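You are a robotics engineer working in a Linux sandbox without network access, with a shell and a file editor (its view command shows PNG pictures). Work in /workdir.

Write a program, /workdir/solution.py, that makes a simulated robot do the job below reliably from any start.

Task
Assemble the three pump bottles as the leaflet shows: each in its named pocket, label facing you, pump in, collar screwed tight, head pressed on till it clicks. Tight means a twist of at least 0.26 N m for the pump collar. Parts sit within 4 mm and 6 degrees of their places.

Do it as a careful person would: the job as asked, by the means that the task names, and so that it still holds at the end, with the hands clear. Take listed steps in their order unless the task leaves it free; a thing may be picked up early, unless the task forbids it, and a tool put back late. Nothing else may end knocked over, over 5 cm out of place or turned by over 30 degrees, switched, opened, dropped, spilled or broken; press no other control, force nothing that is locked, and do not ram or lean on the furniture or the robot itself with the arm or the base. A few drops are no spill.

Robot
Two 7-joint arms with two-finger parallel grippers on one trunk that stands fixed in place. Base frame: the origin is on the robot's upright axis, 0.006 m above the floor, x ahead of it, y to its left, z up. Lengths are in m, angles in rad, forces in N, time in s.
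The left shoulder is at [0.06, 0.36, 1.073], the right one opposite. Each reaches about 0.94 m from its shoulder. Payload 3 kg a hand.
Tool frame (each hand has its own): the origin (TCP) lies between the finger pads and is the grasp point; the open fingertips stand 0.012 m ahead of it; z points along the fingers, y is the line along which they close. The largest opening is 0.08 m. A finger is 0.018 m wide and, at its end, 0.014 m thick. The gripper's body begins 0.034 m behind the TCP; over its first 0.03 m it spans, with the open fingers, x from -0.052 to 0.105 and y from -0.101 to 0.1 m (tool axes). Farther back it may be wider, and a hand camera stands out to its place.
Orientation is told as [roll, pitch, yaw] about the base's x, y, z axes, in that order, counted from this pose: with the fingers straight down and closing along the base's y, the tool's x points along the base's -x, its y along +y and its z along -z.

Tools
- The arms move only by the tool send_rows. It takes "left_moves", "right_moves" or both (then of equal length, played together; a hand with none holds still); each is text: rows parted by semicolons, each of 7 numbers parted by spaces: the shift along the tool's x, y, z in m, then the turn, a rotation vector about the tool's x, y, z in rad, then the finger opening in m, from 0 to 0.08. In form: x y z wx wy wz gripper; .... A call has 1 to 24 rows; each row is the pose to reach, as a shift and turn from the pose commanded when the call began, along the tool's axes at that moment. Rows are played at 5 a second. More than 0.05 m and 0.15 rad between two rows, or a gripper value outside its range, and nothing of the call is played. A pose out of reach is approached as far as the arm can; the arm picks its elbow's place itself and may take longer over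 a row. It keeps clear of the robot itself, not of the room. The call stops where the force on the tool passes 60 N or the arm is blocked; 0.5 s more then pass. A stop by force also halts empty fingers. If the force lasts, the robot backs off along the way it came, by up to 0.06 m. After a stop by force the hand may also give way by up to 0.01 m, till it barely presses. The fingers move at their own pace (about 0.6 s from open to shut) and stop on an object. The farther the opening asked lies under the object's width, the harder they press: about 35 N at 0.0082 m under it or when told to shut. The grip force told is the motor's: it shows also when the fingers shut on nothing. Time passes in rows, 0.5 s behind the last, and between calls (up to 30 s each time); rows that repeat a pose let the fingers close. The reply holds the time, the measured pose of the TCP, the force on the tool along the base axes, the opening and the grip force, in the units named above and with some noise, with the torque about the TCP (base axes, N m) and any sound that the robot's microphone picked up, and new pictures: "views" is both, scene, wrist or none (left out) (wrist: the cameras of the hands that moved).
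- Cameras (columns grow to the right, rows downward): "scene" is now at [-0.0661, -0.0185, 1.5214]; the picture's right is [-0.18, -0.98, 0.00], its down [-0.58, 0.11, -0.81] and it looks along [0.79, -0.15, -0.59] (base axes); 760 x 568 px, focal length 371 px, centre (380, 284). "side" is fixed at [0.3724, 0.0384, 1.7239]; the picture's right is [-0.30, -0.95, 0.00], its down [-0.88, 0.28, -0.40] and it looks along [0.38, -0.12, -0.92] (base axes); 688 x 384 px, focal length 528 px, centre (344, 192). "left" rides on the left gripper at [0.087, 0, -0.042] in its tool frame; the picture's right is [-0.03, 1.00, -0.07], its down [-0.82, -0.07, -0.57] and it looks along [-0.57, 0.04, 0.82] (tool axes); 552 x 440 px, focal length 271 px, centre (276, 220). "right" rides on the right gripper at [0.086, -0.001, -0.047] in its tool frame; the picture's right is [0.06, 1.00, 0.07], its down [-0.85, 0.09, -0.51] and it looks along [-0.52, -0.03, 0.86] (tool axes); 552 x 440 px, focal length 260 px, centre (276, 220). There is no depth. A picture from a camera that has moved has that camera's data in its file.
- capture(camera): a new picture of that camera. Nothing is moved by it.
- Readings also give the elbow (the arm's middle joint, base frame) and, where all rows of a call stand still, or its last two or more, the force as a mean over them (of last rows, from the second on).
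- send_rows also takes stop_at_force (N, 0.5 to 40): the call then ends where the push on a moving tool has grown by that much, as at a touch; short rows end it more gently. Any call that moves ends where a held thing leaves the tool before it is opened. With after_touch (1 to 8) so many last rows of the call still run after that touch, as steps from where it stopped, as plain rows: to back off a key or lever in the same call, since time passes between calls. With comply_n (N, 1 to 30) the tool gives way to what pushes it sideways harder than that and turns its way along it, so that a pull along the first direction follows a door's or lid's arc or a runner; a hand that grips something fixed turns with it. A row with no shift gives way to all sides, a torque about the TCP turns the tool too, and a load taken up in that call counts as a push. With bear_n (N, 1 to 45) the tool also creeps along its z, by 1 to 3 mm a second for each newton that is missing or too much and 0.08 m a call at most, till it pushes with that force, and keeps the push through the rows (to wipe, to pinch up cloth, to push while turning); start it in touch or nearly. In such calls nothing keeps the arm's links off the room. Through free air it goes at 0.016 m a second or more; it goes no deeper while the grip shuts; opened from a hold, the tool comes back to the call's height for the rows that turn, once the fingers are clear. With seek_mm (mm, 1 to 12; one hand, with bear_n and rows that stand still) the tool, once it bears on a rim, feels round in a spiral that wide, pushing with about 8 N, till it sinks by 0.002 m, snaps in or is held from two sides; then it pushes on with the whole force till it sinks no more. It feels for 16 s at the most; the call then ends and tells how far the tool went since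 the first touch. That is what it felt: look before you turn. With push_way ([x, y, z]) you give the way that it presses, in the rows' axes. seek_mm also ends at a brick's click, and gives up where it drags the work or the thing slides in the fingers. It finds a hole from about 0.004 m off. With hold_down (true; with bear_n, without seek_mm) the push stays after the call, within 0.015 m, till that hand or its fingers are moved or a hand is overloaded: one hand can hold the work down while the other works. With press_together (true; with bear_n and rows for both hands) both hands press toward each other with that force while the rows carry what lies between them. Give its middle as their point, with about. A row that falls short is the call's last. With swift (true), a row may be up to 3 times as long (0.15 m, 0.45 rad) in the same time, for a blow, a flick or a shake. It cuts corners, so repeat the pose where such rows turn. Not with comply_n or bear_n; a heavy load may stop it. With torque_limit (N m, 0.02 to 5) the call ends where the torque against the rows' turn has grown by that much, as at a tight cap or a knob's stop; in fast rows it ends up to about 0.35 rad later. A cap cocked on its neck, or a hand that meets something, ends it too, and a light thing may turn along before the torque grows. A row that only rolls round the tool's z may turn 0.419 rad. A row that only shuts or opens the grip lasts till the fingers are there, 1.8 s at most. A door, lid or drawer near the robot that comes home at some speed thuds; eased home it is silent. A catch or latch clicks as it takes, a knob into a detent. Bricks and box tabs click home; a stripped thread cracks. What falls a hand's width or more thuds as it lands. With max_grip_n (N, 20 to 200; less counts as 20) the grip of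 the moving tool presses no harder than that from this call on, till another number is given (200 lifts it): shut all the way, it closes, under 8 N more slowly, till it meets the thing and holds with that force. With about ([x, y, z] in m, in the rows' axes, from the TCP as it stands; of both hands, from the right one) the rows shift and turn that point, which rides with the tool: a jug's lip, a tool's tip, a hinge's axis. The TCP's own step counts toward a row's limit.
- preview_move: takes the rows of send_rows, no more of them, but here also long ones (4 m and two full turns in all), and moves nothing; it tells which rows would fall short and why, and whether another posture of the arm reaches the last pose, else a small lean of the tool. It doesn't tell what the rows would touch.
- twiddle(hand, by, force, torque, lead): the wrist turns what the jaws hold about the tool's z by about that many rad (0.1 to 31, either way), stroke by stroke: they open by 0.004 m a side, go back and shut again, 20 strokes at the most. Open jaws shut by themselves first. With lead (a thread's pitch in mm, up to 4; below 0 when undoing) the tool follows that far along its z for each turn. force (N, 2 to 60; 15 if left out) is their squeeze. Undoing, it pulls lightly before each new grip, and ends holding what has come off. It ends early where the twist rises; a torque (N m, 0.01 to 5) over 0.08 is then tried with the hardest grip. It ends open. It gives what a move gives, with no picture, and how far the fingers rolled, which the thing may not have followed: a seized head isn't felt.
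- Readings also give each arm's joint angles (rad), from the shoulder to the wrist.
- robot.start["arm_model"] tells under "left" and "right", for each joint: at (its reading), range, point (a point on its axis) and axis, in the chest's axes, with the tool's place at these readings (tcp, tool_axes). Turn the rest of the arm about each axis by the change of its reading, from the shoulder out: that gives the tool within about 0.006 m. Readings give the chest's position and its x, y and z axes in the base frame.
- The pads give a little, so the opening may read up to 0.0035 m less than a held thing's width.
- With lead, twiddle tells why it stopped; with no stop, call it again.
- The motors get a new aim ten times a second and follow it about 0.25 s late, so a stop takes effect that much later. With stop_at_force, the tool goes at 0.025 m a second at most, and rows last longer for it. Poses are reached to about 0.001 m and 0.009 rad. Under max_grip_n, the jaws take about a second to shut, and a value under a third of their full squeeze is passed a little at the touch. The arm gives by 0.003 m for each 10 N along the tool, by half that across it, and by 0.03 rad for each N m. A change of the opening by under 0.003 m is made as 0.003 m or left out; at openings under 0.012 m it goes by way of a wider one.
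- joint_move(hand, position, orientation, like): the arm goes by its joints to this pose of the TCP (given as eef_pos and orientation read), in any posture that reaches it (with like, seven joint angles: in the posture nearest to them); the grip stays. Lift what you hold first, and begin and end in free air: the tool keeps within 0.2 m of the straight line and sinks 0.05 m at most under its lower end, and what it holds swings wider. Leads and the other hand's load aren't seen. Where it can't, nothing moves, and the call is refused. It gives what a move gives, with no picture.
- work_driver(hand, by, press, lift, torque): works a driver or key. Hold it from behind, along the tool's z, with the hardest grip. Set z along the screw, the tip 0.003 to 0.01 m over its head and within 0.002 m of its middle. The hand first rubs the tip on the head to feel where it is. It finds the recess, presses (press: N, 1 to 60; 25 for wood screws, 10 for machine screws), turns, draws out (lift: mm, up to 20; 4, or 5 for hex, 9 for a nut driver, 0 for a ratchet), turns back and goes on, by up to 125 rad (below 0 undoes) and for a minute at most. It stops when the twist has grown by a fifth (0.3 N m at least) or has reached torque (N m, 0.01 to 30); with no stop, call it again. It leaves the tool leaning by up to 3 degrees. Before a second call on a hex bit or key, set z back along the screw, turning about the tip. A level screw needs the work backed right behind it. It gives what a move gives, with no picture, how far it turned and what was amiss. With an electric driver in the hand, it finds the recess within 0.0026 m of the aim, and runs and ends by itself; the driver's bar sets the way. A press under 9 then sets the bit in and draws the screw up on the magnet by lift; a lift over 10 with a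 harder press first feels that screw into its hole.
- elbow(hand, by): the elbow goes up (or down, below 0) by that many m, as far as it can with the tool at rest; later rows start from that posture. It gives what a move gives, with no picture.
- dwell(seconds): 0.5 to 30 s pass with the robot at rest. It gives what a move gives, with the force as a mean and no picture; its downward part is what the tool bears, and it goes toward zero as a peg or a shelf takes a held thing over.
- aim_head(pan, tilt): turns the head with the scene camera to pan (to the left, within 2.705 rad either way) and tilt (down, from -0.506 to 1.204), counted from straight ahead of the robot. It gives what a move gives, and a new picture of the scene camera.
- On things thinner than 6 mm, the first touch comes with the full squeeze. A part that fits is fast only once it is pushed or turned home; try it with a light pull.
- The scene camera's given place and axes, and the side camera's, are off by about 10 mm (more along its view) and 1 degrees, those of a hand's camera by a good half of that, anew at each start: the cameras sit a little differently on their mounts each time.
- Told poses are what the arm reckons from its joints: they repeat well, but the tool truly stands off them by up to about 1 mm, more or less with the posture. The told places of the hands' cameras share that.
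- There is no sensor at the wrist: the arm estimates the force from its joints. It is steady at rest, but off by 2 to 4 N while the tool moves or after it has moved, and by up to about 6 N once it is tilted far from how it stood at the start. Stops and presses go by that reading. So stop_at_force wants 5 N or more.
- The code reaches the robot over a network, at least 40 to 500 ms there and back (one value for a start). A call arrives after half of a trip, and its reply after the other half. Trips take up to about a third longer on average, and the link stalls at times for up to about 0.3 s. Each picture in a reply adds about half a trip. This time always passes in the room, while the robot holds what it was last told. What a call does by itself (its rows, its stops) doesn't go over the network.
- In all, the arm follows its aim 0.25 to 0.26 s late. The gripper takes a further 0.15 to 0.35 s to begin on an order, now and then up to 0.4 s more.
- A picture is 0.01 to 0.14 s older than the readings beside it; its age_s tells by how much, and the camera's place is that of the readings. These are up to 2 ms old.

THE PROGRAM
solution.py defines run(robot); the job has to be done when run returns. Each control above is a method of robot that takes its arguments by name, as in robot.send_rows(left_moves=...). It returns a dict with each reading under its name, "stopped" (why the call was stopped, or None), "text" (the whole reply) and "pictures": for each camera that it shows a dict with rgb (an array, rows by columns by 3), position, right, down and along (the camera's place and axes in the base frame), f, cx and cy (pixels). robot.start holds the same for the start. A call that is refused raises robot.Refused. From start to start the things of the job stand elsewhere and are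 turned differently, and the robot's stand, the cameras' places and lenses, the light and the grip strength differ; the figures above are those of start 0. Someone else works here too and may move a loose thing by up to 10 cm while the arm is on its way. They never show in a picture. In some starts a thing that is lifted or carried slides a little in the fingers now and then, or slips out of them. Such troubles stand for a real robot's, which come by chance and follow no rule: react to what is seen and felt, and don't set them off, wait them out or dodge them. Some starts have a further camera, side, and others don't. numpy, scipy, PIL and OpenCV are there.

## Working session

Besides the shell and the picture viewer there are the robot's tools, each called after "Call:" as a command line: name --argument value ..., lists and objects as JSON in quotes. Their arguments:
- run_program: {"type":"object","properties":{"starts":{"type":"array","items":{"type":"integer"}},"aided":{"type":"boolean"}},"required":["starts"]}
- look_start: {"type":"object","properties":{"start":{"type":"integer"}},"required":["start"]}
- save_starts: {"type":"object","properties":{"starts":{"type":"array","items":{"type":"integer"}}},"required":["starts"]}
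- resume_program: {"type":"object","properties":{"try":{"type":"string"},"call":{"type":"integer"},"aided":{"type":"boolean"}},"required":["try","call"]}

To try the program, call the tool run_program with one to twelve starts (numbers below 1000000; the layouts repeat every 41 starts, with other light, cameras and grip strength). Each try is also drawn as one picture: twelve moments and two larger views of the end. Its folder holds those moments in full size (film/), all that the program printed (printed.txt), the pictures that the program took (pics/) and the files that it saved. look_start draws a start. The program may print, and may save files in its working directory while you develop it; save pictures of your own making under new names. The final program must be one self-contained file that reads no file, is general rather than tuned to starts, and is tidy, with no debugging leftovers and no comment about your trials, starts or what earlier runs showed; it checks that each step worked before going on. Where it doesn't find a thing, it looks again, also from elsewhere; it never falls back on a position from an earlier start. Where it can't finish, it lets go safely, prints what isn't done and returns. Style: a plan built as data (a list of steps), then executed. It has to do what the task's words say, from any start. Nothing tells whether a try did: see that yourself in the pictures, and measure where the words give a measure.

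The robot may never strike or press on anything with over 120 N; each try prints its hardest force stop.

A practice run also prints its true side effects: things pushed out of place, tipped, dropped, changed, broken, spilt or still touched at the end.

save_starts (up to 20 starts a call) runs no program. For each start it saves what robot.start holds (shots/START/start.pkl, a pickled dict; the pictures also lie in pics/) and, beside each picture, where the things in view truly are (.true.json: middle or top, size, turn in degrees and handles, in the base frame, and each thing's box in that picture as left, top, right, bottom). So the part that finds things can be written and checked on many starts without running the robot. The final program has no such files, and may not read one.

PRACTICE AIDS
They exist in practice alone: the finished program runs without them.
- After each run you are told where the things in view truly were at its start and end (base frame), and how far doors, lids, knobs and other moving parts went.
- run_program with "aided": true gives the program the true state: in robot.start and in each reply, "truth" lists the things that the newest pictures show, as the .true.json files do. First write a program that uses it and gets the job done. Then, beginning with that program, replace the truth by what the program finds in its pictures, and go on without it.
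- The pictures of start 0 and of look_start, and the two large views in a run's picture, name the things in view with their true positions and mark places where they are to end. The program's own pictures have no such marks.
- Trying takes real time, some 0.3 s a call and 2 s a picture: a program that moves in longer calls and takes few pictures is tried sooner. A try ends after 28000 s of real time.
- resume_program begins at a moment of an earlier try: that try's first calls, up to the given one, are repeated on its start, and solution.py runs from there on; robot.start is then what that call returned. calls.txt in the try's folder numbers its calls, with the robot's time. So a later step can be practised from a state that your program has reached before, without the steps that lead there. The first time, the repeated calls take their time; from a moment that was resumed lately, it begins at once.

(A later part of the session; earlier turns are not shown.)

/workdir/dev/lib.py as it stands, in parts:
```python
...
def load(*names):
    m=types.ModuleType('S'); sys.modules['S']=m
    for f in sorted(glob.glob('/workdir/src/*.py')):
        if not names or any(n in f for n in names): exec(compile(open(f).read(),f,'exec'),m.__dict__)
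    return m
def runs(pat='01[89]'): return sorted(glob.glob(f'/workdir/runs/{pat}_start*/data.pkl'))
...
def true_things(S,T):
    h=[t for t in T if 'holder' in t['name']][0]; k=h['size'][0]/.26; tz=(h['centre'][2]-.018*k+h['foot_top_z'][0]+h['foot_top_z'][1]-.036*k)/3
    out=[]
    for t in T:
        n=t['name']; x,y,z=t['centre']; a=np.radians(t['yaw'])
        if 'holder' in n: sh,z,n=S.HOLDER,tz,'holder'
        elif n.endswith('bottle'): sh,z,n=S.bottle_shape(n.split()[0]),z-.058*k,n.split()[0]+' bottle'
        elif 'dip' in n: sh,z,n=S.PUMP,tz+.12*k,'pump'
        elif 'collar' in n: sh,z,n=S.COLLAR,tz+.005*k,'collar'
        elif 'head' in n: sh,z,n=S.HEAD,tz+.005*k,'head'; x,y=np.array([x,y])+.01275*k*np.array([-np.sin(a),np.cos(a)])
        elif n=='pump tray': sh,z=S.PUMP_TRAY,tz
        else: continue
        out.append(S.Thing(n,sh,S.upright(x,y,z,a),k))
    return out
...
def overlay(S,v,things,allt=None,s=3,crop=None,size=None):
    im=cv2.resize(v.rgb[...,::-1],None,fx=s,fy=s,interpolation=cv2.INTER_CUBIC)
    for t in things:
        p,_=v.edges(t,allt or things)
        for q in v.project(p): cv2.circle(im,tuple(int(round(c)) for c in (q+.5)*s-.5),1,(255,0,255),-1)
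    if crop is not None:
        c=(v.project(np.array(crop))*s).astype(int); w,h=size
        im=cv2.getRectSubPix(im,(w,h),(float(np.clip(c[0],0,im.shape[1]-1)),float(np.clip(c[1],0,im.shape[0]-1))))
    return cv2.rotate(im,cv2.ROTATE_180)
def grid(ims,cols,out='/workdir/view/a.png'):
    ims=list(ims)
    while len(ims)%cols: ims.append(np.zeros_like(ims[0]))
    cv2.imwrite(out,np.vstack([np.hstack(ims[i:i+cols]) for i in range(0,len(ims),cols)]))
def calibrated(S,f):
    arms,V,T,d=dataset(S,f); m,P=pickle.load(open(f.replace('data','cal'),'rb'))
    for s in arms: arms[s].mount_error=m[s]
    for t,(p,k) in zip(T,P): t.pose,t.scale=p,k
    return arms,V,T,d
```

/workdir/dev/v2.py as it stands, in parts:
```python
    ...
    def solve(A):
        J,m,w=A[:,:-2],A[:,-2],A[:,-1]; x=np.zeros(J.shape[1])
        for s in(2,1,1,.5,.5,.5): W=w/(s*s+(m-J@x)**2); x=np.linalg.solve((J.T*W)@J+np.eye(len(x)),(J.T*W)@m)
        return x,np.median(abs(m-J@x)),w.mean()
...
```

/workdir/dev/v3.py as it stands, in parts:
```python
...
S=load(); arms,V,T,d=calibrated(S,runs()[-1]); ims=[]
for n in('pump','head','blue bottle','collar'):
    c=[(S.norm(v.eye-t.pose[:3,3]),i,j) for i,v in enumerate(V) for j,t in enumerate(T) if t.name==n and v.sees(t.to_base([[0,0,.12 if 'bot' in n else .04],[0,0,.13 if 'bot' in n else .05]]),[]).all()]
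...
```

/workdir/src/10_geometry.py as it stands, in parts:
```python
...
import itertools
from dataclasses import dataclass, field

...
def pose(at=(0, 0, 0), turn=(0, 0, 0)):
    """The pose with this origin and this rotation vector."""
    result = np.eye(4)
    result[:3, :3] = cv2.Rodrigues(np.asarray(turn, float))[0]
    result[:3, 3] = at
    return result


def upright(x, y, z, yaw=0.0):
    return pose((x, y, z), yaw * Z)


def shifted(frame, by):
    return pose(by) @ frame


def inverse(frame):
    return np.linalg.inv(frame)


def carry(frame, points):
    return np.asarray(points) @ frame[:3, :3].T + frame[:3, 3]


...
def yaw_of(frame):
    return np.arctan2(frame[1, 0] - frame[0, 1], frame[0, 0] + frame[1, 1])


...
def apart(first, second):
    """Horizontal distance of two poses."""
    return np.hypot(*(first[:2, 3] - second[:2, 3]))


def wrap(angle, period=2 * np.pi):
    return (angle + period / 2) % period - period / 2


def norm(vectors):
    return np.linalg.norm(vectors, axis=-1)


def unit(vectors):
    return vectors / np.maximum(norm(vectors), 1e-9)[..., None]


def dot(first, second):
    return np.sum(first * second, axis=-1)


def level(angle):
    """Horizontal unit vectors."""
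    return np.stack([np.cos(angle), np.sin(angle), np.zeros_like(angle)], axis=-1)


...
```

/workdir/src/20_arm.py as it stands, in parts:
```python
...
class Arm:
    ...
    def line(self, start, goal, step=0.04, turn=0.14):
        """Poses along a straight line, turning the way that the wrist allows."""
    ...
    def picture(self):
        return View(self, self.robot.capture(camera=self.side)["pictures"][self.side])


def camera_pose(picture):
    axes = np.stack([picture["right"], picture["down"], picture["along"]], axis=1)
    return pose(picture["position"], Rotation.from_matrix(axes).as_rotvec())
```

View /workdir/view/a.png

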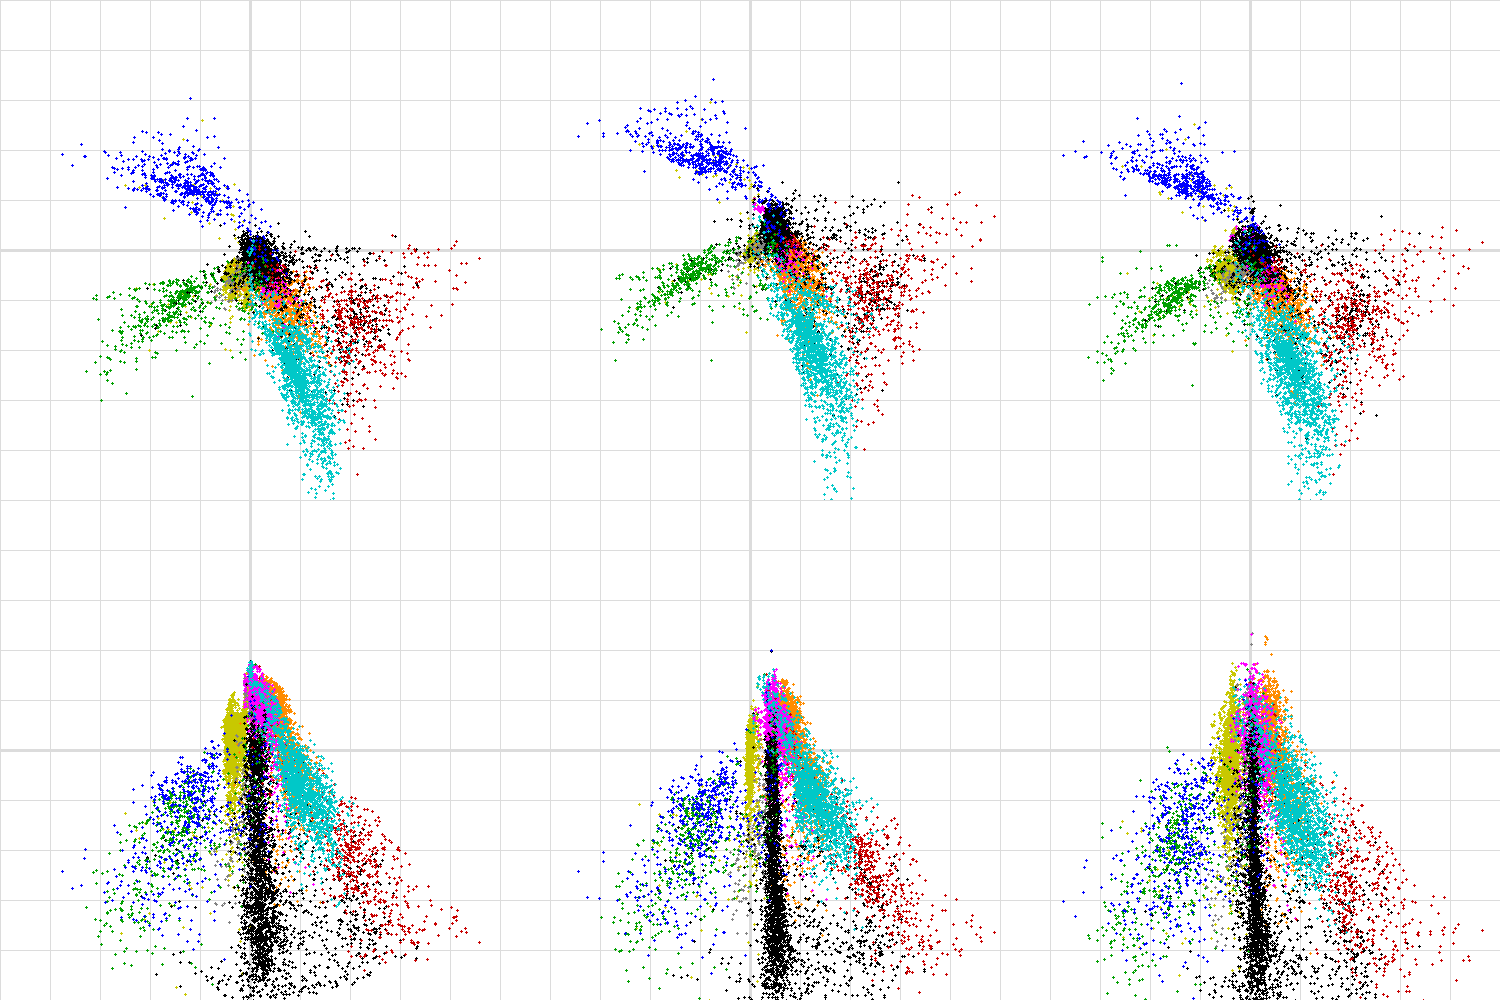

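```bash
cd /workdir && sed -i 's/from dataclasses import dataclass, field/from dataclasses import dataclass, field, replace/' src/10_geometry.py && cat > src/15_shapes.py <<'E'

# ---------------------------------------------------------------- shapes

PAINTS = ("none", "black", "pale", "wood", "brass", "brown", "green", "blue")
EDGE = np.dtype([("point", float, 3), ("direction", float, 3), ("faces", float, (2, 3)), ("sharp", bool),
                 ("rounding", float), ("margin", float), ("paint", int)])


class Prism:
    """An upright convex prism: the planes that bound it and points along its edges."""

    def __init__(self, outline, low, high, paint, rounding=0.0, creases=True):
        foot, top = (np.column_stack([outline, np.full(len(outline), z)]) for z in (low, high))
        following = np.roll(np.arange(len(outline)), -1)
        sides = unit(np.cross(foot[following] - foot, Z))
        self.rounding = rounding
        self.normals = np.vstack([sides, Z, -Z])
        self.offsets = np.append(dot(sides, foot), [high, -low]) + rounding
        self.centre = (foot + top).mean(axis=0) / 2
        self.radius = norm(top - self.centre).max() + rounding

        spacing = np.clip(self.radius / 8, 0.003, 0.008)
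        margin = np.clip(0.4 * np.min(dot(sides, foot - self.centre) + rounding), self.radius / 14, 0.009)
        edges = []
        for this, then in enumerate(following):
            for start, end, face, sharp in ((foot[this], foot[then], -Z, creases),
                                            (top[this], top[then], Z, creases),
                                            (foot[then], top[then], sides[then], creases and len(outline) == 4)):
                count = int(norm(end - start) / spacing + 0.8)
                edges += [(start + (end - start) * (index + 0.5) / count, unit(end - start), (sides[this], face),
                           sharp, rounding, margin, PAINTS.index(paint)) for index in range(count)]
        self.edges = np.array(edges, EDGE)

    def distance(self, points):
        return np.max(points @ self.normals.T - self.offsets, axis=-1)

    def hides(self, eye, points):
        """Whether the lines from the eye to the points pass through the prism."""
        gap = self.normals @ eye - self.offsets + 0.0005 + 0.3 * self.rounding
        rate = (points - eye) @ self.normals.T + 1e-12
        cut = -gap / rate
        return np.max(np.where(rate < 0, cut, 0), axis=1) < np.min(np.where(rate > 0, cut, 1), axis=1, initial=1)


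def box(length, width, low, high, paint="none", x=0.0, y=0.0, rounding=0.0):
    corners = np.array([(-1, -1), (1, -1), (1, 1), (-1, 1)]) * (length / 2 - rounding, width / 2 - rounding)
    return Prism(corners + (x, y), low + rounding, high - rounding, paint, rounding, high > low and not rounding)


def rod(radius, low, high, paint="none"):
    circle = level(np.arange(24) * np.pi / 12)[:, :2]
    return Prism(1.005 * radius * circle, low, high, paint, creases=paint != "black")


class Shape:
    """Prisms that make up a body; period is the turn after which it looks the same."""

    def __init__(self, *prisms, period=2 * np.pi):
        self.prisms, self.period = prisms, period
        self.edges = np.concatenate([prism.edges for prism in prisms])
        self.points = self.edges["point"]
        self.grain = max(np.percentile(self.edges["margin"], 60), 0.003)

    def yaws(self):
        """Turns close enough to each other for one of them to match any picture."""
        step = 2 * self.grain / norm(self.points[:, :2]).max()
        return np.linspace(0, self.period, int(self.period / min(step, 0.2)) + 1, endpoint=False)


@dataclass(eq=False)
class Thing:
    name: str
    shape: Shape
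    pose: np.ndarray = field(default_factory=pose)
    scale: float = 1.0

    @property
    def at(self):
        return self.pose[:3, 3]

    def to_base(self, points):
        return carry(self.pose, self.scale * np.asarray(points))

    def to_own(self, points):
        return (points - self.at) @ self.pose[:3, :3] / self.scale

    def hides(self, eye, points):
        eye, points = self.to_own(eye), self.to_own(points)
        rays = unit(points - eye)
        hidden = np.zeros(len(points), bool)
        for prism in self.shape.prisms:
            toward = prism.centre - eye
            near = (rays @ toward) ** 2 > toward @ toward - prism.radius ** 2
            if near.any():
                hidden[near] |= prism.hides(eye, points[near])
        return hidden

    def outline(self, eye):
        """The edges that face the eye, in the base frame; only those on the silhouette keep their paint."""
        edges = self.shape.edges
        rays = unit(self.to_own(eye) - edges["point"])
        facing = np.sum(dot(edges["faces"], rays[:, None]) > 0, axis=1)
        across = np.cross(edges["direction"], rays)
        shown = ((facing == 1) | ((facing == 2) & edges["sharp"])) & (norm(across) > 0.15)
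        edges, across = edges[shown], unit(across[shown])
        outward = np.sign(dot(across, edges["faces"].sum(axis=1)))[:, None]
        edges["point"] = self.to_base(edges["point"] + edges["rounding"][:, None] * outward * across)
        edges["direction"] = outward * edges["direction"] @ self.pose[:3, :3].T
        edges["paint"] *= facing[shown] == 1
        return edges[~self.hides(eye, edges["point"])]
E
cat > src/16_parts.py <<'E'

# ---------------------------------------------------------------- the kit and the hand
# Nominal sizes; the kit's true scale is measured. A part's front is its -y.

POCKET_PITCH, POCKET_FLOOR, HOLDER_TOP = 0.084, 0.010, 0.036
BOTTLE_TOP, STEM_TOP, TUBE_LENGTH = 0.116, 0.036, 0.108
TRAY_FLOOR, RACK_LINE, RACK_TOP, RACK_PITCH = 0.005, 0.065, 0.120, 0.075
COLOURS = ("brown", "green", "blue")
ROW, SIDES = (-1, 0, 1), (-1, 1)

HOLDER = Shape(box(0.2596, 0.0916, 0.0007, HOLDER_TOP, "pale"),
               *(box(0.0533, 0.0533, HOLDER_TOP, HOLDER_TOP, "black", x=place * POCKET_PITCH) for place in ROW),
               period=np.pi)
BOTTLES = {colour: Shape(box(0.052, 0.052, 0, 0.1, colour, rounding=0.006), rod(0.0137, 0.1, 0.1155),
                         rod(0.0091, BOTTLE_TOP, BOTTLE_TOP, "black"), period=np.pi / 2) for colour in COLOURS}
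PUMP = Shape(rod(0.0024, -TUBE_LENGTH, -0.04), rod(0.0075, -0.032, 0), rod(0.0134, 0, 0.002, "pale"),
             rod(0.0066, 0.002, 0.0188, "black"), rod(0.0054, 0.018, 0.027, "black"),
             rod(0.0034, 0.026, 0.0352, "black"), period=0)
COLLAR = Shape(rod(0.018, 0, 0.017, "brass"), rod(0.0071, 0.017, 0.017, "black"), period=0)
HEAD = Shape(rod(0.009, 0.001, 0.012, "black"), rod(0.0123, 0.012, 0.0212, "black"),
             box(0.008, 0.03, 0.0145, 0.0214, "black", y=-0.0228, rounding=0.0015))
PUMP_TRAY = Shape(box(0.26, 0.22, 0, 0.004, "wood"), box(0.22, 0.04, 0.114, RACK_TOP, "wood", y=RACK_LINE),
                  *(box(0.008, 0.04, 0, 0.114, x=side * 0.106, y=RACK_LINE) for side in SIDES),
                  *(box(0.005, 0.226, 0.004, 0.016, "wood", x=side * 0.1325, rounding=0.002) for side in SIDES),
                  *(box(0.266, 0.005, 0.004, 0.016, "wood", y=side * 0.1125, rounding=0.002) for side in SIDES))

HAND_BODY = (box(0.044, 0.208, -0.100, -0.034), box(0.064, 0.07, -0.105, -0.06),
             box(0.032, 0.034, -0.080, -0.043, x=-0.036), box(0.04, 0.028, -0.085, -0.046, x=0.1),
             box(0.07, 0.028, -0.095, -0.070, x=0.055), box(0.06, 0.18, -0.135, -0.100),
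             Prism(0.048 * level(np.arange(8) * np.pi / 4)[:, :2], -0.2, -0.105, "none"))


def fingers_at(opening):
    return [box(width, thickness, low, high, y=side * (opening + thickness) / 2) for side in SIDES
            for width, thickness, low, high in ((0.018, 0.015, -0.008, 0.012), (0.021, 0.027, -0.034, -0.008))]
E
cat > src/30_vision.py <<'E'

# ---------------------------------------------------------------- pictures

def ramp(values, none, full):
    return np.clip((values - none) / (full - none), 0, 1)


def tints(colours):
    """How much redder and how much bluer than green the colours are, and how light."""
    red, green, blue = np.moveaxis(np.log((np.maximum(colours, 0) + 8) / 108), -1, 0)
    return red - green, blue - green, np.maximum(np.maximum(red, green), blue)


def paints_of(colours):
    """How much the colours look like each of the paints, from 0 to 1."""
    red, blue, light = tints(colours)
    black, brown = ramp(light, -0.25, -1.0), ramp(red + 0.25 * blue, 0.3, 0.55)
    likeness = {"none": 0 * black, "black": black, "brown": brown,
                "pale": (1 - black) * ramp(red, -0.15, -0.03) * ramp(np.hypot(red, blue), 0.55, 0.25),
                "wood": (1 - black) * ramp(red, 0.0, 0.12) * ramp(red - blue, 0.25, 0.5),
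                "brass": (1 - brown) * ramp(red, -0.15, 0.0) * ramp(blue, -0.35, -1.0),
                "green": ramp(red, -0.2, -0.42) * ramp(blue, 0.0, -0.15),
                "blue": ramp(red, 0.05, -0.2) * ramp(blue, 0.0, 0.3)}
    return np.stack([likeness[paint] for paint in PAINTS], axis=-1)


class View:
    """A picture of a hand camera, and where it was taken."""

    def __init__(self, arm, picture):
        self.arm = arm
        self.tool = camera_pose(picture) @ inverse(arm.told_mount)
        self.focal, self.middle = picture["f"], np.array([picture["cx"], picture["cy"]]) - 0.5
        self.image = cv2.GaussianBlur(np.float32(picture["rgb"]), (0, 0), 0.7)
        self.clear = np.pad(np.ones(self.image.shape[:2], np.uint8)[3:-3, 3:-3], 3)
        for prism in fingers_at(arm.width):
            pixels = self.project(carry(self.tool, prism.centre + 1.12 * (prism.edges["point"] - prism.centre)))
            cv2.fillConvexPoly(self.clear, cv2.convexHull(np.int32(pixels)), 0)
        self.paints = np.where(self.clear[..., None], paints_of(self.image), np.nan).astype(np.float32)

    @property
    def camera(self):
        return self.tool @ self.arm.mount

    @property
    def eye(self):
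        return self.camera[:3, 3]

    def project(self, points):
        local = carry(inverse(self.camera), points)
        return self.focal * local[..., :2] / np.maximum(local[..., 2:], 1e-3) + self.middle

    def cells(self, pixels):
        """Row and column of pixels; those outside the picture fall on its masked border."""
        return tuple(np.clip(pixels[..., 1 - axis] + 0.5, 0, size - 1).astype(int)
                     for axis, size in enumerate(self.clear.shape))

    def colours(self, points):
        return self.image[self.cells(self.project(points))]

    def sees(self, points, things):
        seen, eye = self.clear[self.cells(self.project(points))] > 0, self.eye
        for thing in things:
            if seen.any():
                seen[seen] = ~thing.hides(eye, points[seen])
        return seen

    def edges(self, thing, things):
        """The part of a thing's outline that is in view."""
        edges = thing.outline(self.eye)
        return edges[self.sees(edges["point"], [other for other in things if other.name != thing.name])]

    def across(self, points, directions):
        """Pixels of points on edges, and the picture's directions across the edges."""
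        pixels = self.project(points)
        return pixels, unit(self.project(points + 1e-4 * directions) - pixels)[..., ::-1] * (1, -1)

    def nearest_steps(self, pixels, normals, spread):
        """How far along each normal the likeliest step of colour lies, and how clear it is."""
        offsets = np.arange(-np.ceil(2.5 * spread) - 1.5, np.ceil(2.5 * spread) + 1.6, 0.5)
        profiles = cv2.remap(self.image, np.float32(pixels[:, None] + offsets[:, None] * normals[:, None]), None,
                             cv2.INTER_CUBIC, borderMode=cv2.BORDER_REPLICATE)
        slopes = norm(profiles[:, 2:] - profiles[:, :-2]) / np.sqrt(4 * profiles.mean(axis=(1, 2)) + 40)[:, None]
        before, peak, after = slopes[:, :-2], slopes[:, 1:-1], slopes[:, 2:]
        places = offsets[2:-2] + 0.25 * (after - before) / np.maximum(2 * peak - before - after, 1e-6)
        merit = np.where((peak >= before) & (peak > after), peak * np.exp(-0.5 * (offsets[2:-2] / spread) ** 2), 0)
        best = np.arange(len(pixels)), merit.argmax(axis=1)
        return np.where(merit[best] > 0, places[best], 0), merit[best] ** 2 / (merit[best] ** 2 + 1)

    def contrasts(self, edges, shifts=np.zeros(3), narrow=1.0):
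        """For shifted edges, how much more of their paint lies just inside them than just outside."""
        outward = narrow * edges["margin"][:, None] * unit(np.cross(edges["direction"], self.eye - edges["point"]))
        inner, outer = (self.paints[(*self.cells(self.project(edges["point"] + side * outward + shifts[..., None, :])),
                                     edges["paint"])] for side in SIDES)
        return np.nan_to_num(inner - outer)


def fit(moving, views, things, slack, shared=(0, 0), mounts=(0, 0), spreads=(4, 3, 2, 1.5, 1, 1), guides=None):
    """Move things till their outlines lie on the pictures' edges, or on those of their guides.

    slack tells how far each may be off (x, y, z and the turns about them), shared the same for
    their common height and scale, and mounts for the cameras' shift and turn on the hands.
    """
    arms = list(dict.fromkeys(view.arm for view in views))
    slacks = np.concatenate([shared, np.tile(slack, len(moving)), np.tile(np.repeat(mounts, 3), len(arms))])
    gone = np.concatenate([np.zeros(2 + 6 * len(moving)), *(arm.mount_error for arm in arms)])
    outlines = {}
    for count, spread in enumerate(spreads):
        matrix, pull = np.eye(len(slacks)), -gone / np.where(slacks > 0, slacks, np.inf)
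        for thing, view in guides or itertools.product(moving, views):
            if count % 3 == 0:
                edges = view.edges(thing, things)
                outlines[thing, view] = thing.to_own(edges["point"]), edges["direction"]
            own_points, directions = outlines[thing, view]
            if len(own_points) < 6:
                continue
            points, camera = thing.to_base(own_points), view.camera
            pixels, normals = view.across(points, directions)
            if guides:
                misses, weights = dot(view.project(guides[thing, view].to_base(own_points)) - pixels, normals), 1
            else:
                misses, weights = view.nearest_steps(pixels, normals, spread)
            local, levers = carry(inverse(camera), points), points - thing.at
            seen_rate = np.column_stack([view.focal * normals, dot(view.middle - pixels, normals)]) / local[:, 2:]
            rate = seen_rate @ camera[:3, :3].T
            first, mount = 2 + 6 * moving.index(thing), 2 + 6 * (len(moving) + arms.index(view.arm))
            columns = np.r_[0:2, first:first + 6, mount:mount + 6]
            rates = slacks[columns] * np.column_stack([rate[:, 2], dot(rate, levers), rate, np.cross(levers, rate),
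                                                       -seen_rate, -np.cross(local, seen_rate)])
            weights = weights / (0.25 * spread ** 2 + misses ** 2)
            matrix[np.ix_(columns, columns)] += (rates.T * weights) @ rates
            pull[columns] += (rates.T * weights) @ misses
        change = slacks * np.linalg.solve(matrix, pull)
        gone += change
        twists = change[2:].reshape(-1, 6)
        for thing, twist in zip(moving, twists):
            thing.pose = pose(thing.at + twist[:3] + change[0] * Z, twist[3:]) @ shifted(thing.pose, -thing.at)
            thing.scale *= 1 + change[1]
        for arm, twist in zip(arms, twists[len(moving):]):
            arm.mount_error = arm.mount_error + twist


def agreement(thing, views, things):
    """How well the pictures show a thing at its pose, from 0 to 1."""
    steps, contrasts = [], []
    for view in views:
        edges = view.edges(thing, things)
        if len(edges):
            steps.extend(view.nearest_steps(*view.across(edges["point"], edges["direction"]), 1)[1])
            contrasts.extend(view.contrasts(edges[edges["paint"] > 0], narrow=0.6))
    return sum(steps) / (len(steps) + 5), sum(contrasts) / (len(contrasts) + 5)


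def search(thing, views, things, stances, reach, slack, tries=3):
    """Sightings (agreement, thing) within a horizontal reach of some poses, the best first."""
    count = int(np.ceil(reach / thing.shape.grain))
    steps = thing.shape.grain * np.arange(-count, count + 1)
    shifts = steps[:, None, None] * X + steps[:, None] * Y
    strips = np.array_split(np.arange(len(steps)), int(np.ceil(reach / 0.08)))
    scores = np.zeros((len(stances), len(steps), len(steps)))
    for (index, stance), view, rows, columns in itertools.product(enumerate(stances), views, strips, strips):
        tile = np.ix_(rows, columns)
        middle = shifts[tile].mean(axis=(0, 1))
        edges = replace(thing, pose=shifted(stance, middle)).outline(view.eye)
        edges = edges[edges["paint"] > 0]
        edges = edges[np.linspace(0, len(edges) - 1, 40).astype(int)]
        scores[index][tile] += view.contrasts(edges, shifts[tile] - middle).mean(axis=-1)
    best = scores.max(axis=0)
    peaks = np.argwhere((best == ndimage.maximum_filter(best, 5)) & (best > 0.02 * len(views)))
    sightings = []
    for row, column in sorted(peaks, key=lambda peak: -best[tuple(peak)])[:tries]:
        seen = replace(thing, pose=shifted(stances[scores[:, row, column].argmax()], shifts[row, column]))
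        fit([seen], views, things, slack, spreads=(5, 4, 4, 3, 2, 2, 1.5, 1, 1))
        sightings.append((agreement(seen, views, things), seen))
    return sorted(sightings, key=lambda sighting: -sighting[0][0] * sighting[0][1])
E
cat > dev/v6.py <<'E'
from lib import *
import time,collections
S=load(); Q=collections.defaultdict(list)
for f in runs():
    arms,V,T,d=calibrated(S,f); t0=time.time()
    for n in('holder','pump tray','brown bottle','green bottle','blue bottle','pump','collar','head'):
        same=[t for t in T if t.name==n]; t=same[len(same)//2]
        for v in [V[1],V[-4],V[-1],V[-2]]+[v for v in V if v.tag in('kit','collar')]:
            full=len(t.outline(v.eye))
            if len(v.edges(t,T))<.6*full or S.norm(v.eye-t.at)>.5: continue
            r=S.search(t,[v],T,[S.upright(*(t.at+[.013,-.021,0]),a) for a in t.shape.yaws()],.08,[.02,.02,0,0,0,.3*(t.shape.period>0)],tries=5)
            hit=False
            for q,s in r:
                e=min(S.apart(s.pose,x.pose)+(abs(S.wrap(S.yaw_of(s.pose)-S.yaw_of(x.pose),t.shape.period))*.03 if t.shape.period else 0) for x in same)
                Q[n].append((*q,e<.004)); hit|=e<.004 and S.apart(s.pose,t.pose)<.004
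            if not hit: print('miss',f[18:26],n,V.index(v),[(np.round(q,2),round(S.apart(s.pose,t.pose),3)) for q,s in r[:2]])
    print(round(time.time()-t0),end=' ')
ims=[]
for n,q in Q.items():
    im=np.full((300,300,3),255,np.uint8); cv2.putText(im,n,(5,15),0,.5,0)
    for i in range(0,300,30): cv2.line(im,(i,0),(i,500),(220,)*3); cv2.line(im,(0,i),(500,i),(220,)*3)
    for a,b,ok in q: cv2.circle(im,(int(a*300),int(300-b*300)),2,(0,160,0) if ok else(0,0,255),-1)
    ims.append(im)
grid(ims,4)
E
cd dev && python v6.py
```

```text
Traceback (most recent call last):
  File "/workdir/dev/v6.py", line 5, in <module>
    arms,V,T,d=calibrated(S,f); t0=time.time()
               ~~~~~~~~~~^^^^^
  File "/workdir/dev/lib.py", line 47, in calibrated
    arms,V,T,d=dataset(S,f); m,P=pickle.load(open(f.replace('data','cal'),'rb'))
               ~~~~~~~^^^^^
  File "/workdir/dev/lib.py", line 32, in dataset
    return arms,V,true_things(S,d['things']),d
                  ~~~~~~~~~~~^^^^^^^^^^^^^^^
  File "/workdir/dev/lib.py", line 19, in true_things
    elif n.endswith('bottle'): sh,z,n=S.bottle_shape(n.split()[0]),z-.058*k,n.split()[0]+' bottle'
                                      ^^^^^^^^^^^^^^
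AttributeError: module 'S' has no attribute 'bottle_shape'
```

View /workdir/view/a.png

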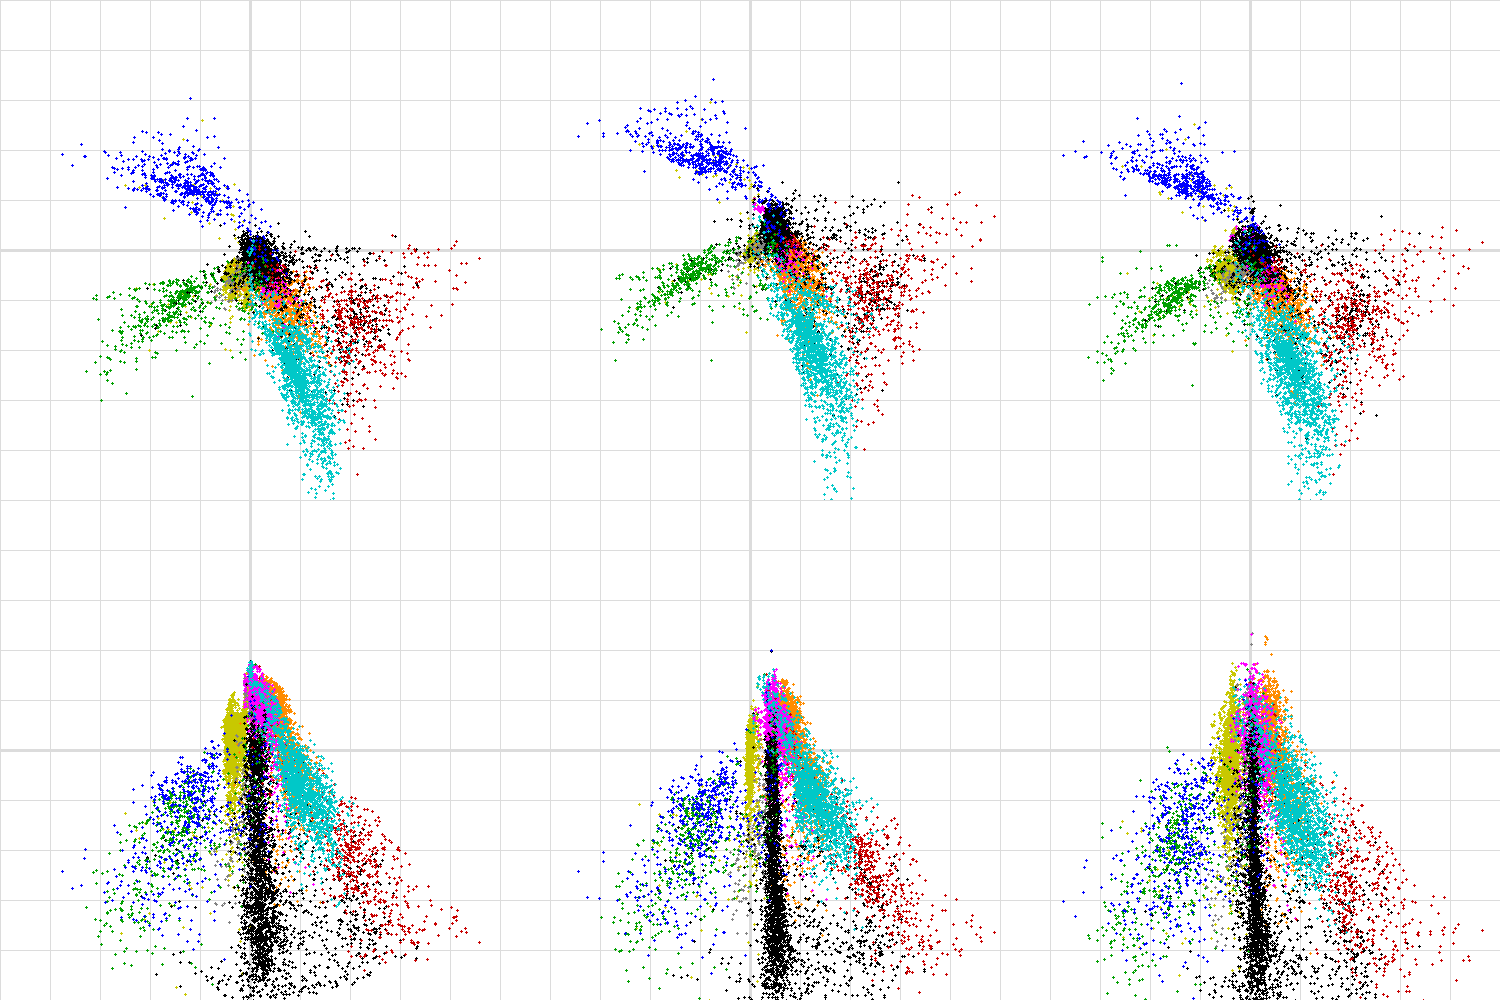

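```bash
cd /workdir/dev && sed -i 's/S.bottle_shape(n.split()\[0\])/S.BOTTLES[n.split()[0]]/; s/p,_=v.edges(t,allt or things)/p=v.edges(t,allt or things)["point"]/' lib.py && python v6.py 2>&1 | cut -c1-150 | tail -50
```

```text
miss start103 pump tray 4 [(array([0.34, 0.25]), np.float64(0.003)), (array([0.07, 0.03]), np.float64(0.094))]
miss start103 pump tray 6 [(array([0.28, 0.25]), np.float64(0.007)), (array([0.22, 0.18]), np.float64(0.058))]
miss start103 brown bottle 15 [(array([0.41, 0.55]), np.float64(0.004)), (array([0.7 , 0.32]), np.float64(0.127))]
miss start103 brown bottle 14 [(array([0.46, 0.48]), np.float64(0.0)), (array([0.51, 0.23]), np.float64(0.131))]
miss start103 head 4 [(array([0.67, 0.74]), np.float64(0.056)), (array([0.29, 0.35]), np.float64(0.083))]
3 miss start124 pump tray 3 [(array([0.47, 0.27]), np.float64(0.004)), (array([0.21, 0.08]), np.float64(0.097))]
miss start124 pump tray 4 [(array([0.46, 0.24]), np.float64(0.004)), (array([0.16, 0.12]), np.float64(0.042))]
miss start124 pump tray 6 [(array([0.24, 0.26]), np.float64(0.004)), (array([0.23, 0.27]), np.float64(0.033))]
3 miss start127 pump tray 3 [(array([0.32, 0.3 ]), np.float64(0.007)), (array([0.33, 0.21]), np.float64(0.06))]
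miss start127 pump tray 4 [(array([0.39, 0.33]), np.float64(0.004)), (array([0.3, 0.2]), np.float64(0.055))]
miss start127 pump tray 6 [(array([0.22, 0.18]), np.float64(0.008)), (array([0.21, 0.13]), np.float64(0.034))]
miss start127 blue bottle 15 [(array([0.46, 0.58]), np.float64(0.001)), (array([0.12, 0.23]), np.float64(0.026))]
miss start127 collar 4 [(array([0.77, 0.64]), np.float64(0.076)), (array([0.82, 0.47]), np.float64(0.05))]
miss start127 head 6 [(array([0.73, 0.83]), np.float64(0.048)), (array([0.21, 0.25]), np.float64(0.052))]
3 miss start130 pump tray 3 [(array([0.28, 0.32]), np.float64(0.003)), (array([0.13, 0.16]), np.float64(0.051))]
miss start130 pump tray 4 [(array([0.38, 0.24]), np.float64(0.005)), (array([0.14, 0.06]), np.float64(0.059))]
miss start130 pump tray 5 [(array([0.15, 0.27]), np.float64(0.049)), (array([0.12, 0.2 ]), np.float64(0.019))]
miss start130 brown bottle 14 [(array([0.46, 0.48]), np.float64(0.0)), (array([0.28, 0.24]), np.float64(0.025))]
miss start130 green bottle 14 [(array([0.52, 0.29]), np.float64(0.107)), (array([0.28, 0.34]), np.float64(0.011))]
miss start130 blue bottle 13 [(array([0.23, 0.44]), np.float64(0.005)), (array([0.16, 0.36]), np.float64(0.042))]
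3 miss start133 pump tray 5 [(array([0.39, 0.35]), np.float64(0.004)), (array([0.15, 0.05]), np.float64(0.085))]
miss start133 pump tray 6 [(array([0.33, 0.19]), np.float64(0.005)), (array([0.07, 0.07]), np.float64(0.084))]
miss start133 pump tray 8 [(array([0.23, 0.26]), np.float64(0.006)), (array([0.13, 0.09]), np.float64(0.052))]
miss start133 head 6 [(array([0.81, 0.41]), np.float64(0.041)), (array([0.35, 0.24]), np.float64(0.049))]
3 miss start136 pump tray 3 [(array([0.35, 0.31]), np.float64(0.004)), (array([0.28, 0.17]), np.float64(0.067))]
miss start136 pump tray 4 [(array([0.28, 0.2 ]), np.float64(0.006)), (array([0.11, 0.04]), np.float64(0.076))]
miss start136 green bottle 14 [(array([0.35, 0.48]), np.float64(0.0)), (array([0.43, 0.37]), np.float64(0.084))]
miss start136 blue bottle 14 [(array([0.56, 0.59]), np.float64(0.0)), (array([0.31, 0.23]), np.float64(0.113))]
3 miss start139 pump tray 3 [(array([0.27, 0.27]), np.float64(0.006)), (array([0.1 , 0.05]), np.float64(0.05))]
miss start139 pump tray 4 [(array([0.35, 0.14]), np.float64(0.006)), (array([0.1 , 0.05]), np.float64(0.05))]
miss start139 pump tray 6 [(array([0.1 , 0.14]), np.float64(0.047)), (array([0.1 , 0.15]), np.float64(0.019))]
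miss start139 brown bottle 15 [(array([0.47, 0.71]), np.float64(0.002)), (array([0.69, 0.29]), np.float64(0.117))]
miss start139 blue bottle 15 [(array([0.53, 0.7 ]), np.float64(0.0)), (array([0.21, 0.12]), np.float64(0.066))]
miss start139 blue bottle 14 [(array([0.55, 0.56]), np.float64(0.0)), (array([0.38, 0.35]), np.float64(0.041))]
miss start139 head 4 [(array([0.71, 0.65]), np.float64(0.114)), (array([0.64, 0.55]), np.float64(0.062))]
3 miss start147 pump tray 3 [(array([0.3, 0.2]), np.float64(0.006)), (array([0.13, 0.03]), np.float64(0.057))]
miss start147 pump tray 4 [(array([0.41, 0.24]), np.float64(0.003)), (array([0.16, 0.08]), np.float64(0.032))]
miss start147 pump tray 6 [(array([0.22, 0.22]), np.float64(0.006)), (array([0.1 , 0.05]), np.float64(0.061))]
3 miss start150 pump tray 3 [(array([0.28, 0.31]), np.float64(0.004)), (array([0.17, 0.13]), np.float64(0.033))]
miss start150 pump tray 4 [(array([0.29, 0.19]), np.float64(0.006)), (array([0.09, 0.07]), np.float64(0.04))]
miss start150 pump tray 6 [(array([0.2 , 0.27]), np.float64(0.004)), (array([0.13, 0.2 ]), np.float64(0.06))]
miss start150 green bottle 14 [(array([0.45, 0.5 ]), np.float64(0.002)), (array([0.32, 0.21]), np.float64(0.1))]
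3 miss start153 pump tray 3 [(array([0.3 , 0.12]), np.float64(0.005)), (array([0.22, 0.11]), np.float64(0.034))]
miss start153 pump tray 4 [(array([0.34, 0.23]), np.float64(0.005)), (array([0.11, 0.04]), np.float64(0.051))]
miss start153 pump tray 6 [(array([0.22, 0.24]), np.float64(0.006)), (array([0.13, 0.14]), np.float64(0.051))]
miss start153 green bottle 14 [(array([0.59, 0.49]), np.float64(0.0)), (array([0.28, 0.33]), np.float64(0.071))]
3 miss start157 pump tray 3 [(array([0.29, 0.21]), np.float64(0.004)), (array([0.18, 0.07]), np.float64(0.081))]
miss start157 pump tray 4 [(array([0.35, 0.15]), np.float64(0.007)), (array([0.19, 0.08]), np.float64(0.04))]
miss start157 pump tray 6 [(array([0.2 , 0.18]), np.float64(0.009)), (array([0.09, 0.14]), np.float64(0.105))]
3 
```

View /workdir/view/a.png

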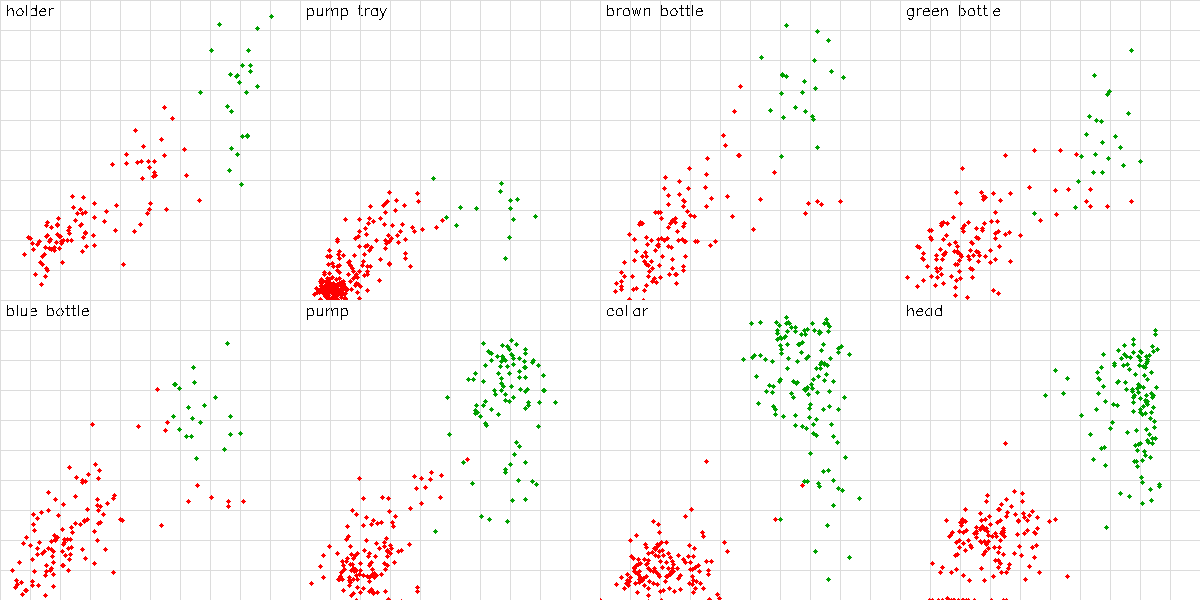

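```bash
cd /workdir && python - <<'E'
s=open('src/15_shapes.py').read()
s=s.replace('PAINTS = ("none",','PAINTS = ("unseen", "none",')
s=s.replace('''        self.edges = np.concatenate([prism.edges for prism in prisms])
        self.points = self.edges["point"]
''','''        edges = np.concatenate([prism.edges for prism in prisms])
        self.points, self.edges = edges["point"], edges[edges["paint"] >= 0]
''').replace('PAINTS = ("unseen", "none",','PAINTS = ("none",').replace("PAINTS.index(paint))","PAINTS.index(paint) if paint else -1)").replace('''"""An upright convex prism: the planes that bound it and points along its edges."""''','''"""An upright convex prism: its planes and points along its edges. Without a paint, it isn't looked for."""''').replace('"none"','"plain"')
open('src/15_shapes.py','w').write(s)
s=open('src/16_parts.py').read()
a=s.index('PUMP_TRAY = '); b=s.index('HAND_BODY')
s=s[:a]+'''PUMP_TRAY = Shape(box(0.27, 0.23, 0.0135, 0.0135, "wood"), box(0.22, 0.04, 0.114, RACK_TOP, "wood", y=RACK_LINE),
                  *(box(0.008, 0.04, TRAY_FLOOR, 0.114, x=side * 0.106, y=RACK_LINE) for side in SIDES),
                  *(box(0.005, 0.23, 0, 0.016, None, x=side * 0.1325) for side in SIDES),
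                  *(box(0.27, 0.005, 0, 0.016, None, y=side * 0.1125) for side in SIDES))

'''+s[b:]
open('src/16_parts.py','w').write(s.replace('"none"','"plain"'))
s=open('src/30_vision.py').read().replace('"none"','"plain"')
a=s.index('    best = scores.max(axis=0)')
s=s[:a]+'''    best = scores.max(axis=0)
    peaks = np.argwhere((best == ndimage.maximum_filter(best, 5)) & (best > 0.25 * best.max()))
    sightings = []
    for peak in sorted(peaks, key=lambda peak: -best[tuple(peak)])[:tries]:
        around = norm(shifts - shifts[tuple(peak)]) < 2 * thing.shape.grain
        nearby = scores[:, around]
        guesses = [replace(thing, pose=shifted(stances[index], shifts[around][nearby[index].argmax()]))
                   for index in np.argsort(-nearby.max(axis=1))[:6]]
        for guess in guesses:
            fit([guess], views, things, slack, spreads=(6, 5, 4, 3, 3, 2, 1.5, 1, 1))
        sightings.append(max(((agreement(guess, views, things), guess) for guess in guesses), key=lambda s: s[0][0] * s[0][1] ** .5))
    return sorted(sightings, key=lambda sighting: -sighting[0][0] * sighting[0][1] ** .5)
'''
s=s.replace("sum(contrasts) / (len(contrasts) + 5)","max(sum(contrasts), 0) / (len(contrasts) + 5)")
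open('src/30_vision.py','w').write(s)
E
cd dev; sed -i 's/tries=5/tries=8/; s/\[(np.round(q,2),round(S.apart(s.pose,t.pose),3)) for/*[np.round([*q,S.apart(s.pose,t.pose)],3) for/' v6.py; python v6.py 2>&1 | cut -c1-150 | tail -30; python - <<'E'
import pickle,numpy as np,itertools
rows=pickle.load(open('/tmp/col.pkl','rb'))
for k,g in itertools.groupby(rows,lambda r:r[:2]):
    L=np.log(np.array([r[3] for r in g])+8); t=np.c_[L[:,0]-L[:,1],L[:,2]-L[:,1],L[:,1]-np.log(108)]
    print(np.median(t,0).round(2),t.std(0).round(2),end=' | ' if k[1]=='right' else '\n')
E
```

```text
miss start100 pump tray 6 [0.318 0.772 0.007] [0.326 0.574 0.059]
miss start100 collar 4 [0.679 0.859 0.077]
10 8 miss start102 pump tray 3 [0.34  0.685 0.042] [0.264 0.709 0.015]
7 miss start103 pump tray 6 [0.3   0.866 0.005] [0.287 0.623 0.042]
miss start103 head 4 [0.682 0.754 0.056] [0.314 0.351 0.083]
8 8 miss start127 pump tray 6 [0.262 0.678 0.04 ] [0.398 0.209 0.035]
9 miss start130 pump tray 4 [0.486 0.603 0.003] [0.359 0.39  0.037]
8 miss start133 head 6 [0.807 0.41  0.041] [0.344 0.254 0.049]
7 miss start136 pump tray 3 [0.391 0.648 0.007] [0.366 0.596 0.037]
8 miss start139 pump tray 3 [0.271 0.602 0.034] [0.281 0.552 0.033]
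miss start139 pump tray 4 [0.356 0.588 0.006] [0.204 0.478 0.092]
miss start139 head 4 [0.713 0.653 0.114] [0.638 0.55  0.062]
7 miss start147 pump tray 4 [0.323 0.3   0.062] [0.27  0.37  0.027]
9 miss start150 pump tray 6 [0.41  0.611 0.013] [0.398 0.618 0.017]
8 9 miss start157 pump tray 3 [0.352 0.477 0.004] [0.296 0.453 0.044]
miss start157 pump tray 4 [0.496 0.587 0.005] [0.282 0.516 0.051]
8 
[-0.05 -0.19  0.11] [0.   0.01 0.06] | [-0.12 -0.33  0.17] [0.   0.   0.07]
[-0.13 -0.28  0.12] [0.01 0.01 0.06] | [-0.17 -0.24  0.04] [0.   0.02 0.07]
[-0.04 -0.3   0.19] [0.   0.01 0.08] | [-0.15 -0.38  0.31] [0.01 0.01 0.1 ]
[-0.09 -0.12  0.22] [0.01 0.01 0.03] | [-0.07 -0.17  0.18] [0.01 0.   0.1 ]
[-0.2  -0.22  0.37] [0.01 0.01 0.04] | [-0.15 -0.18  0.27] [0.   0.   0.08]
[-0.1  -0.24  0.28] [0.   0.01 0.03] | [-0.07 -0.21  0.3 ] [0.01 0.   0.04]
[-0.14 -0.22  0.06] [0.01 0.01 0.06] | [-0.12 -0.28 -0.09] [0.   0.01 0.05]
[-0.03 -0.39  0.64] [0.   0.01 0.05] | [-0.03 -0.43  0.52] [0.   0.01 0.05]
[-0.15 -0.28  0.18] [0.   0.01 0.07] | [-0.15 -0.19  0.13] [0.01 0.02 0.08]
[-0.15 -0.12  0.49] [0.01 0.01 0.07] | [-0.17 -0.2   0.39] [0.   0.   0.08]
[-0.11 -0.17  0.15] [0.01 0.01 0.06] | [-0.07 -0.17  0.16] [0.   0.01 0.08]
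[-0.12 -0.22  0.24] [0.   0.01 0.06] | [-0.12 -0.17  0.2 ] [0.   0.01 0.09]
[-0.17 -0.28  0.22] [0.   0.   0.06] | [-0.19 -0.28  0.18] [0.   0.01 0.05]
[-0.17 -0.17  0.3 ] [0.01 0.01 0.04] | [-0.19 -0.16  0.23] [0.   0.01 0.05]
```

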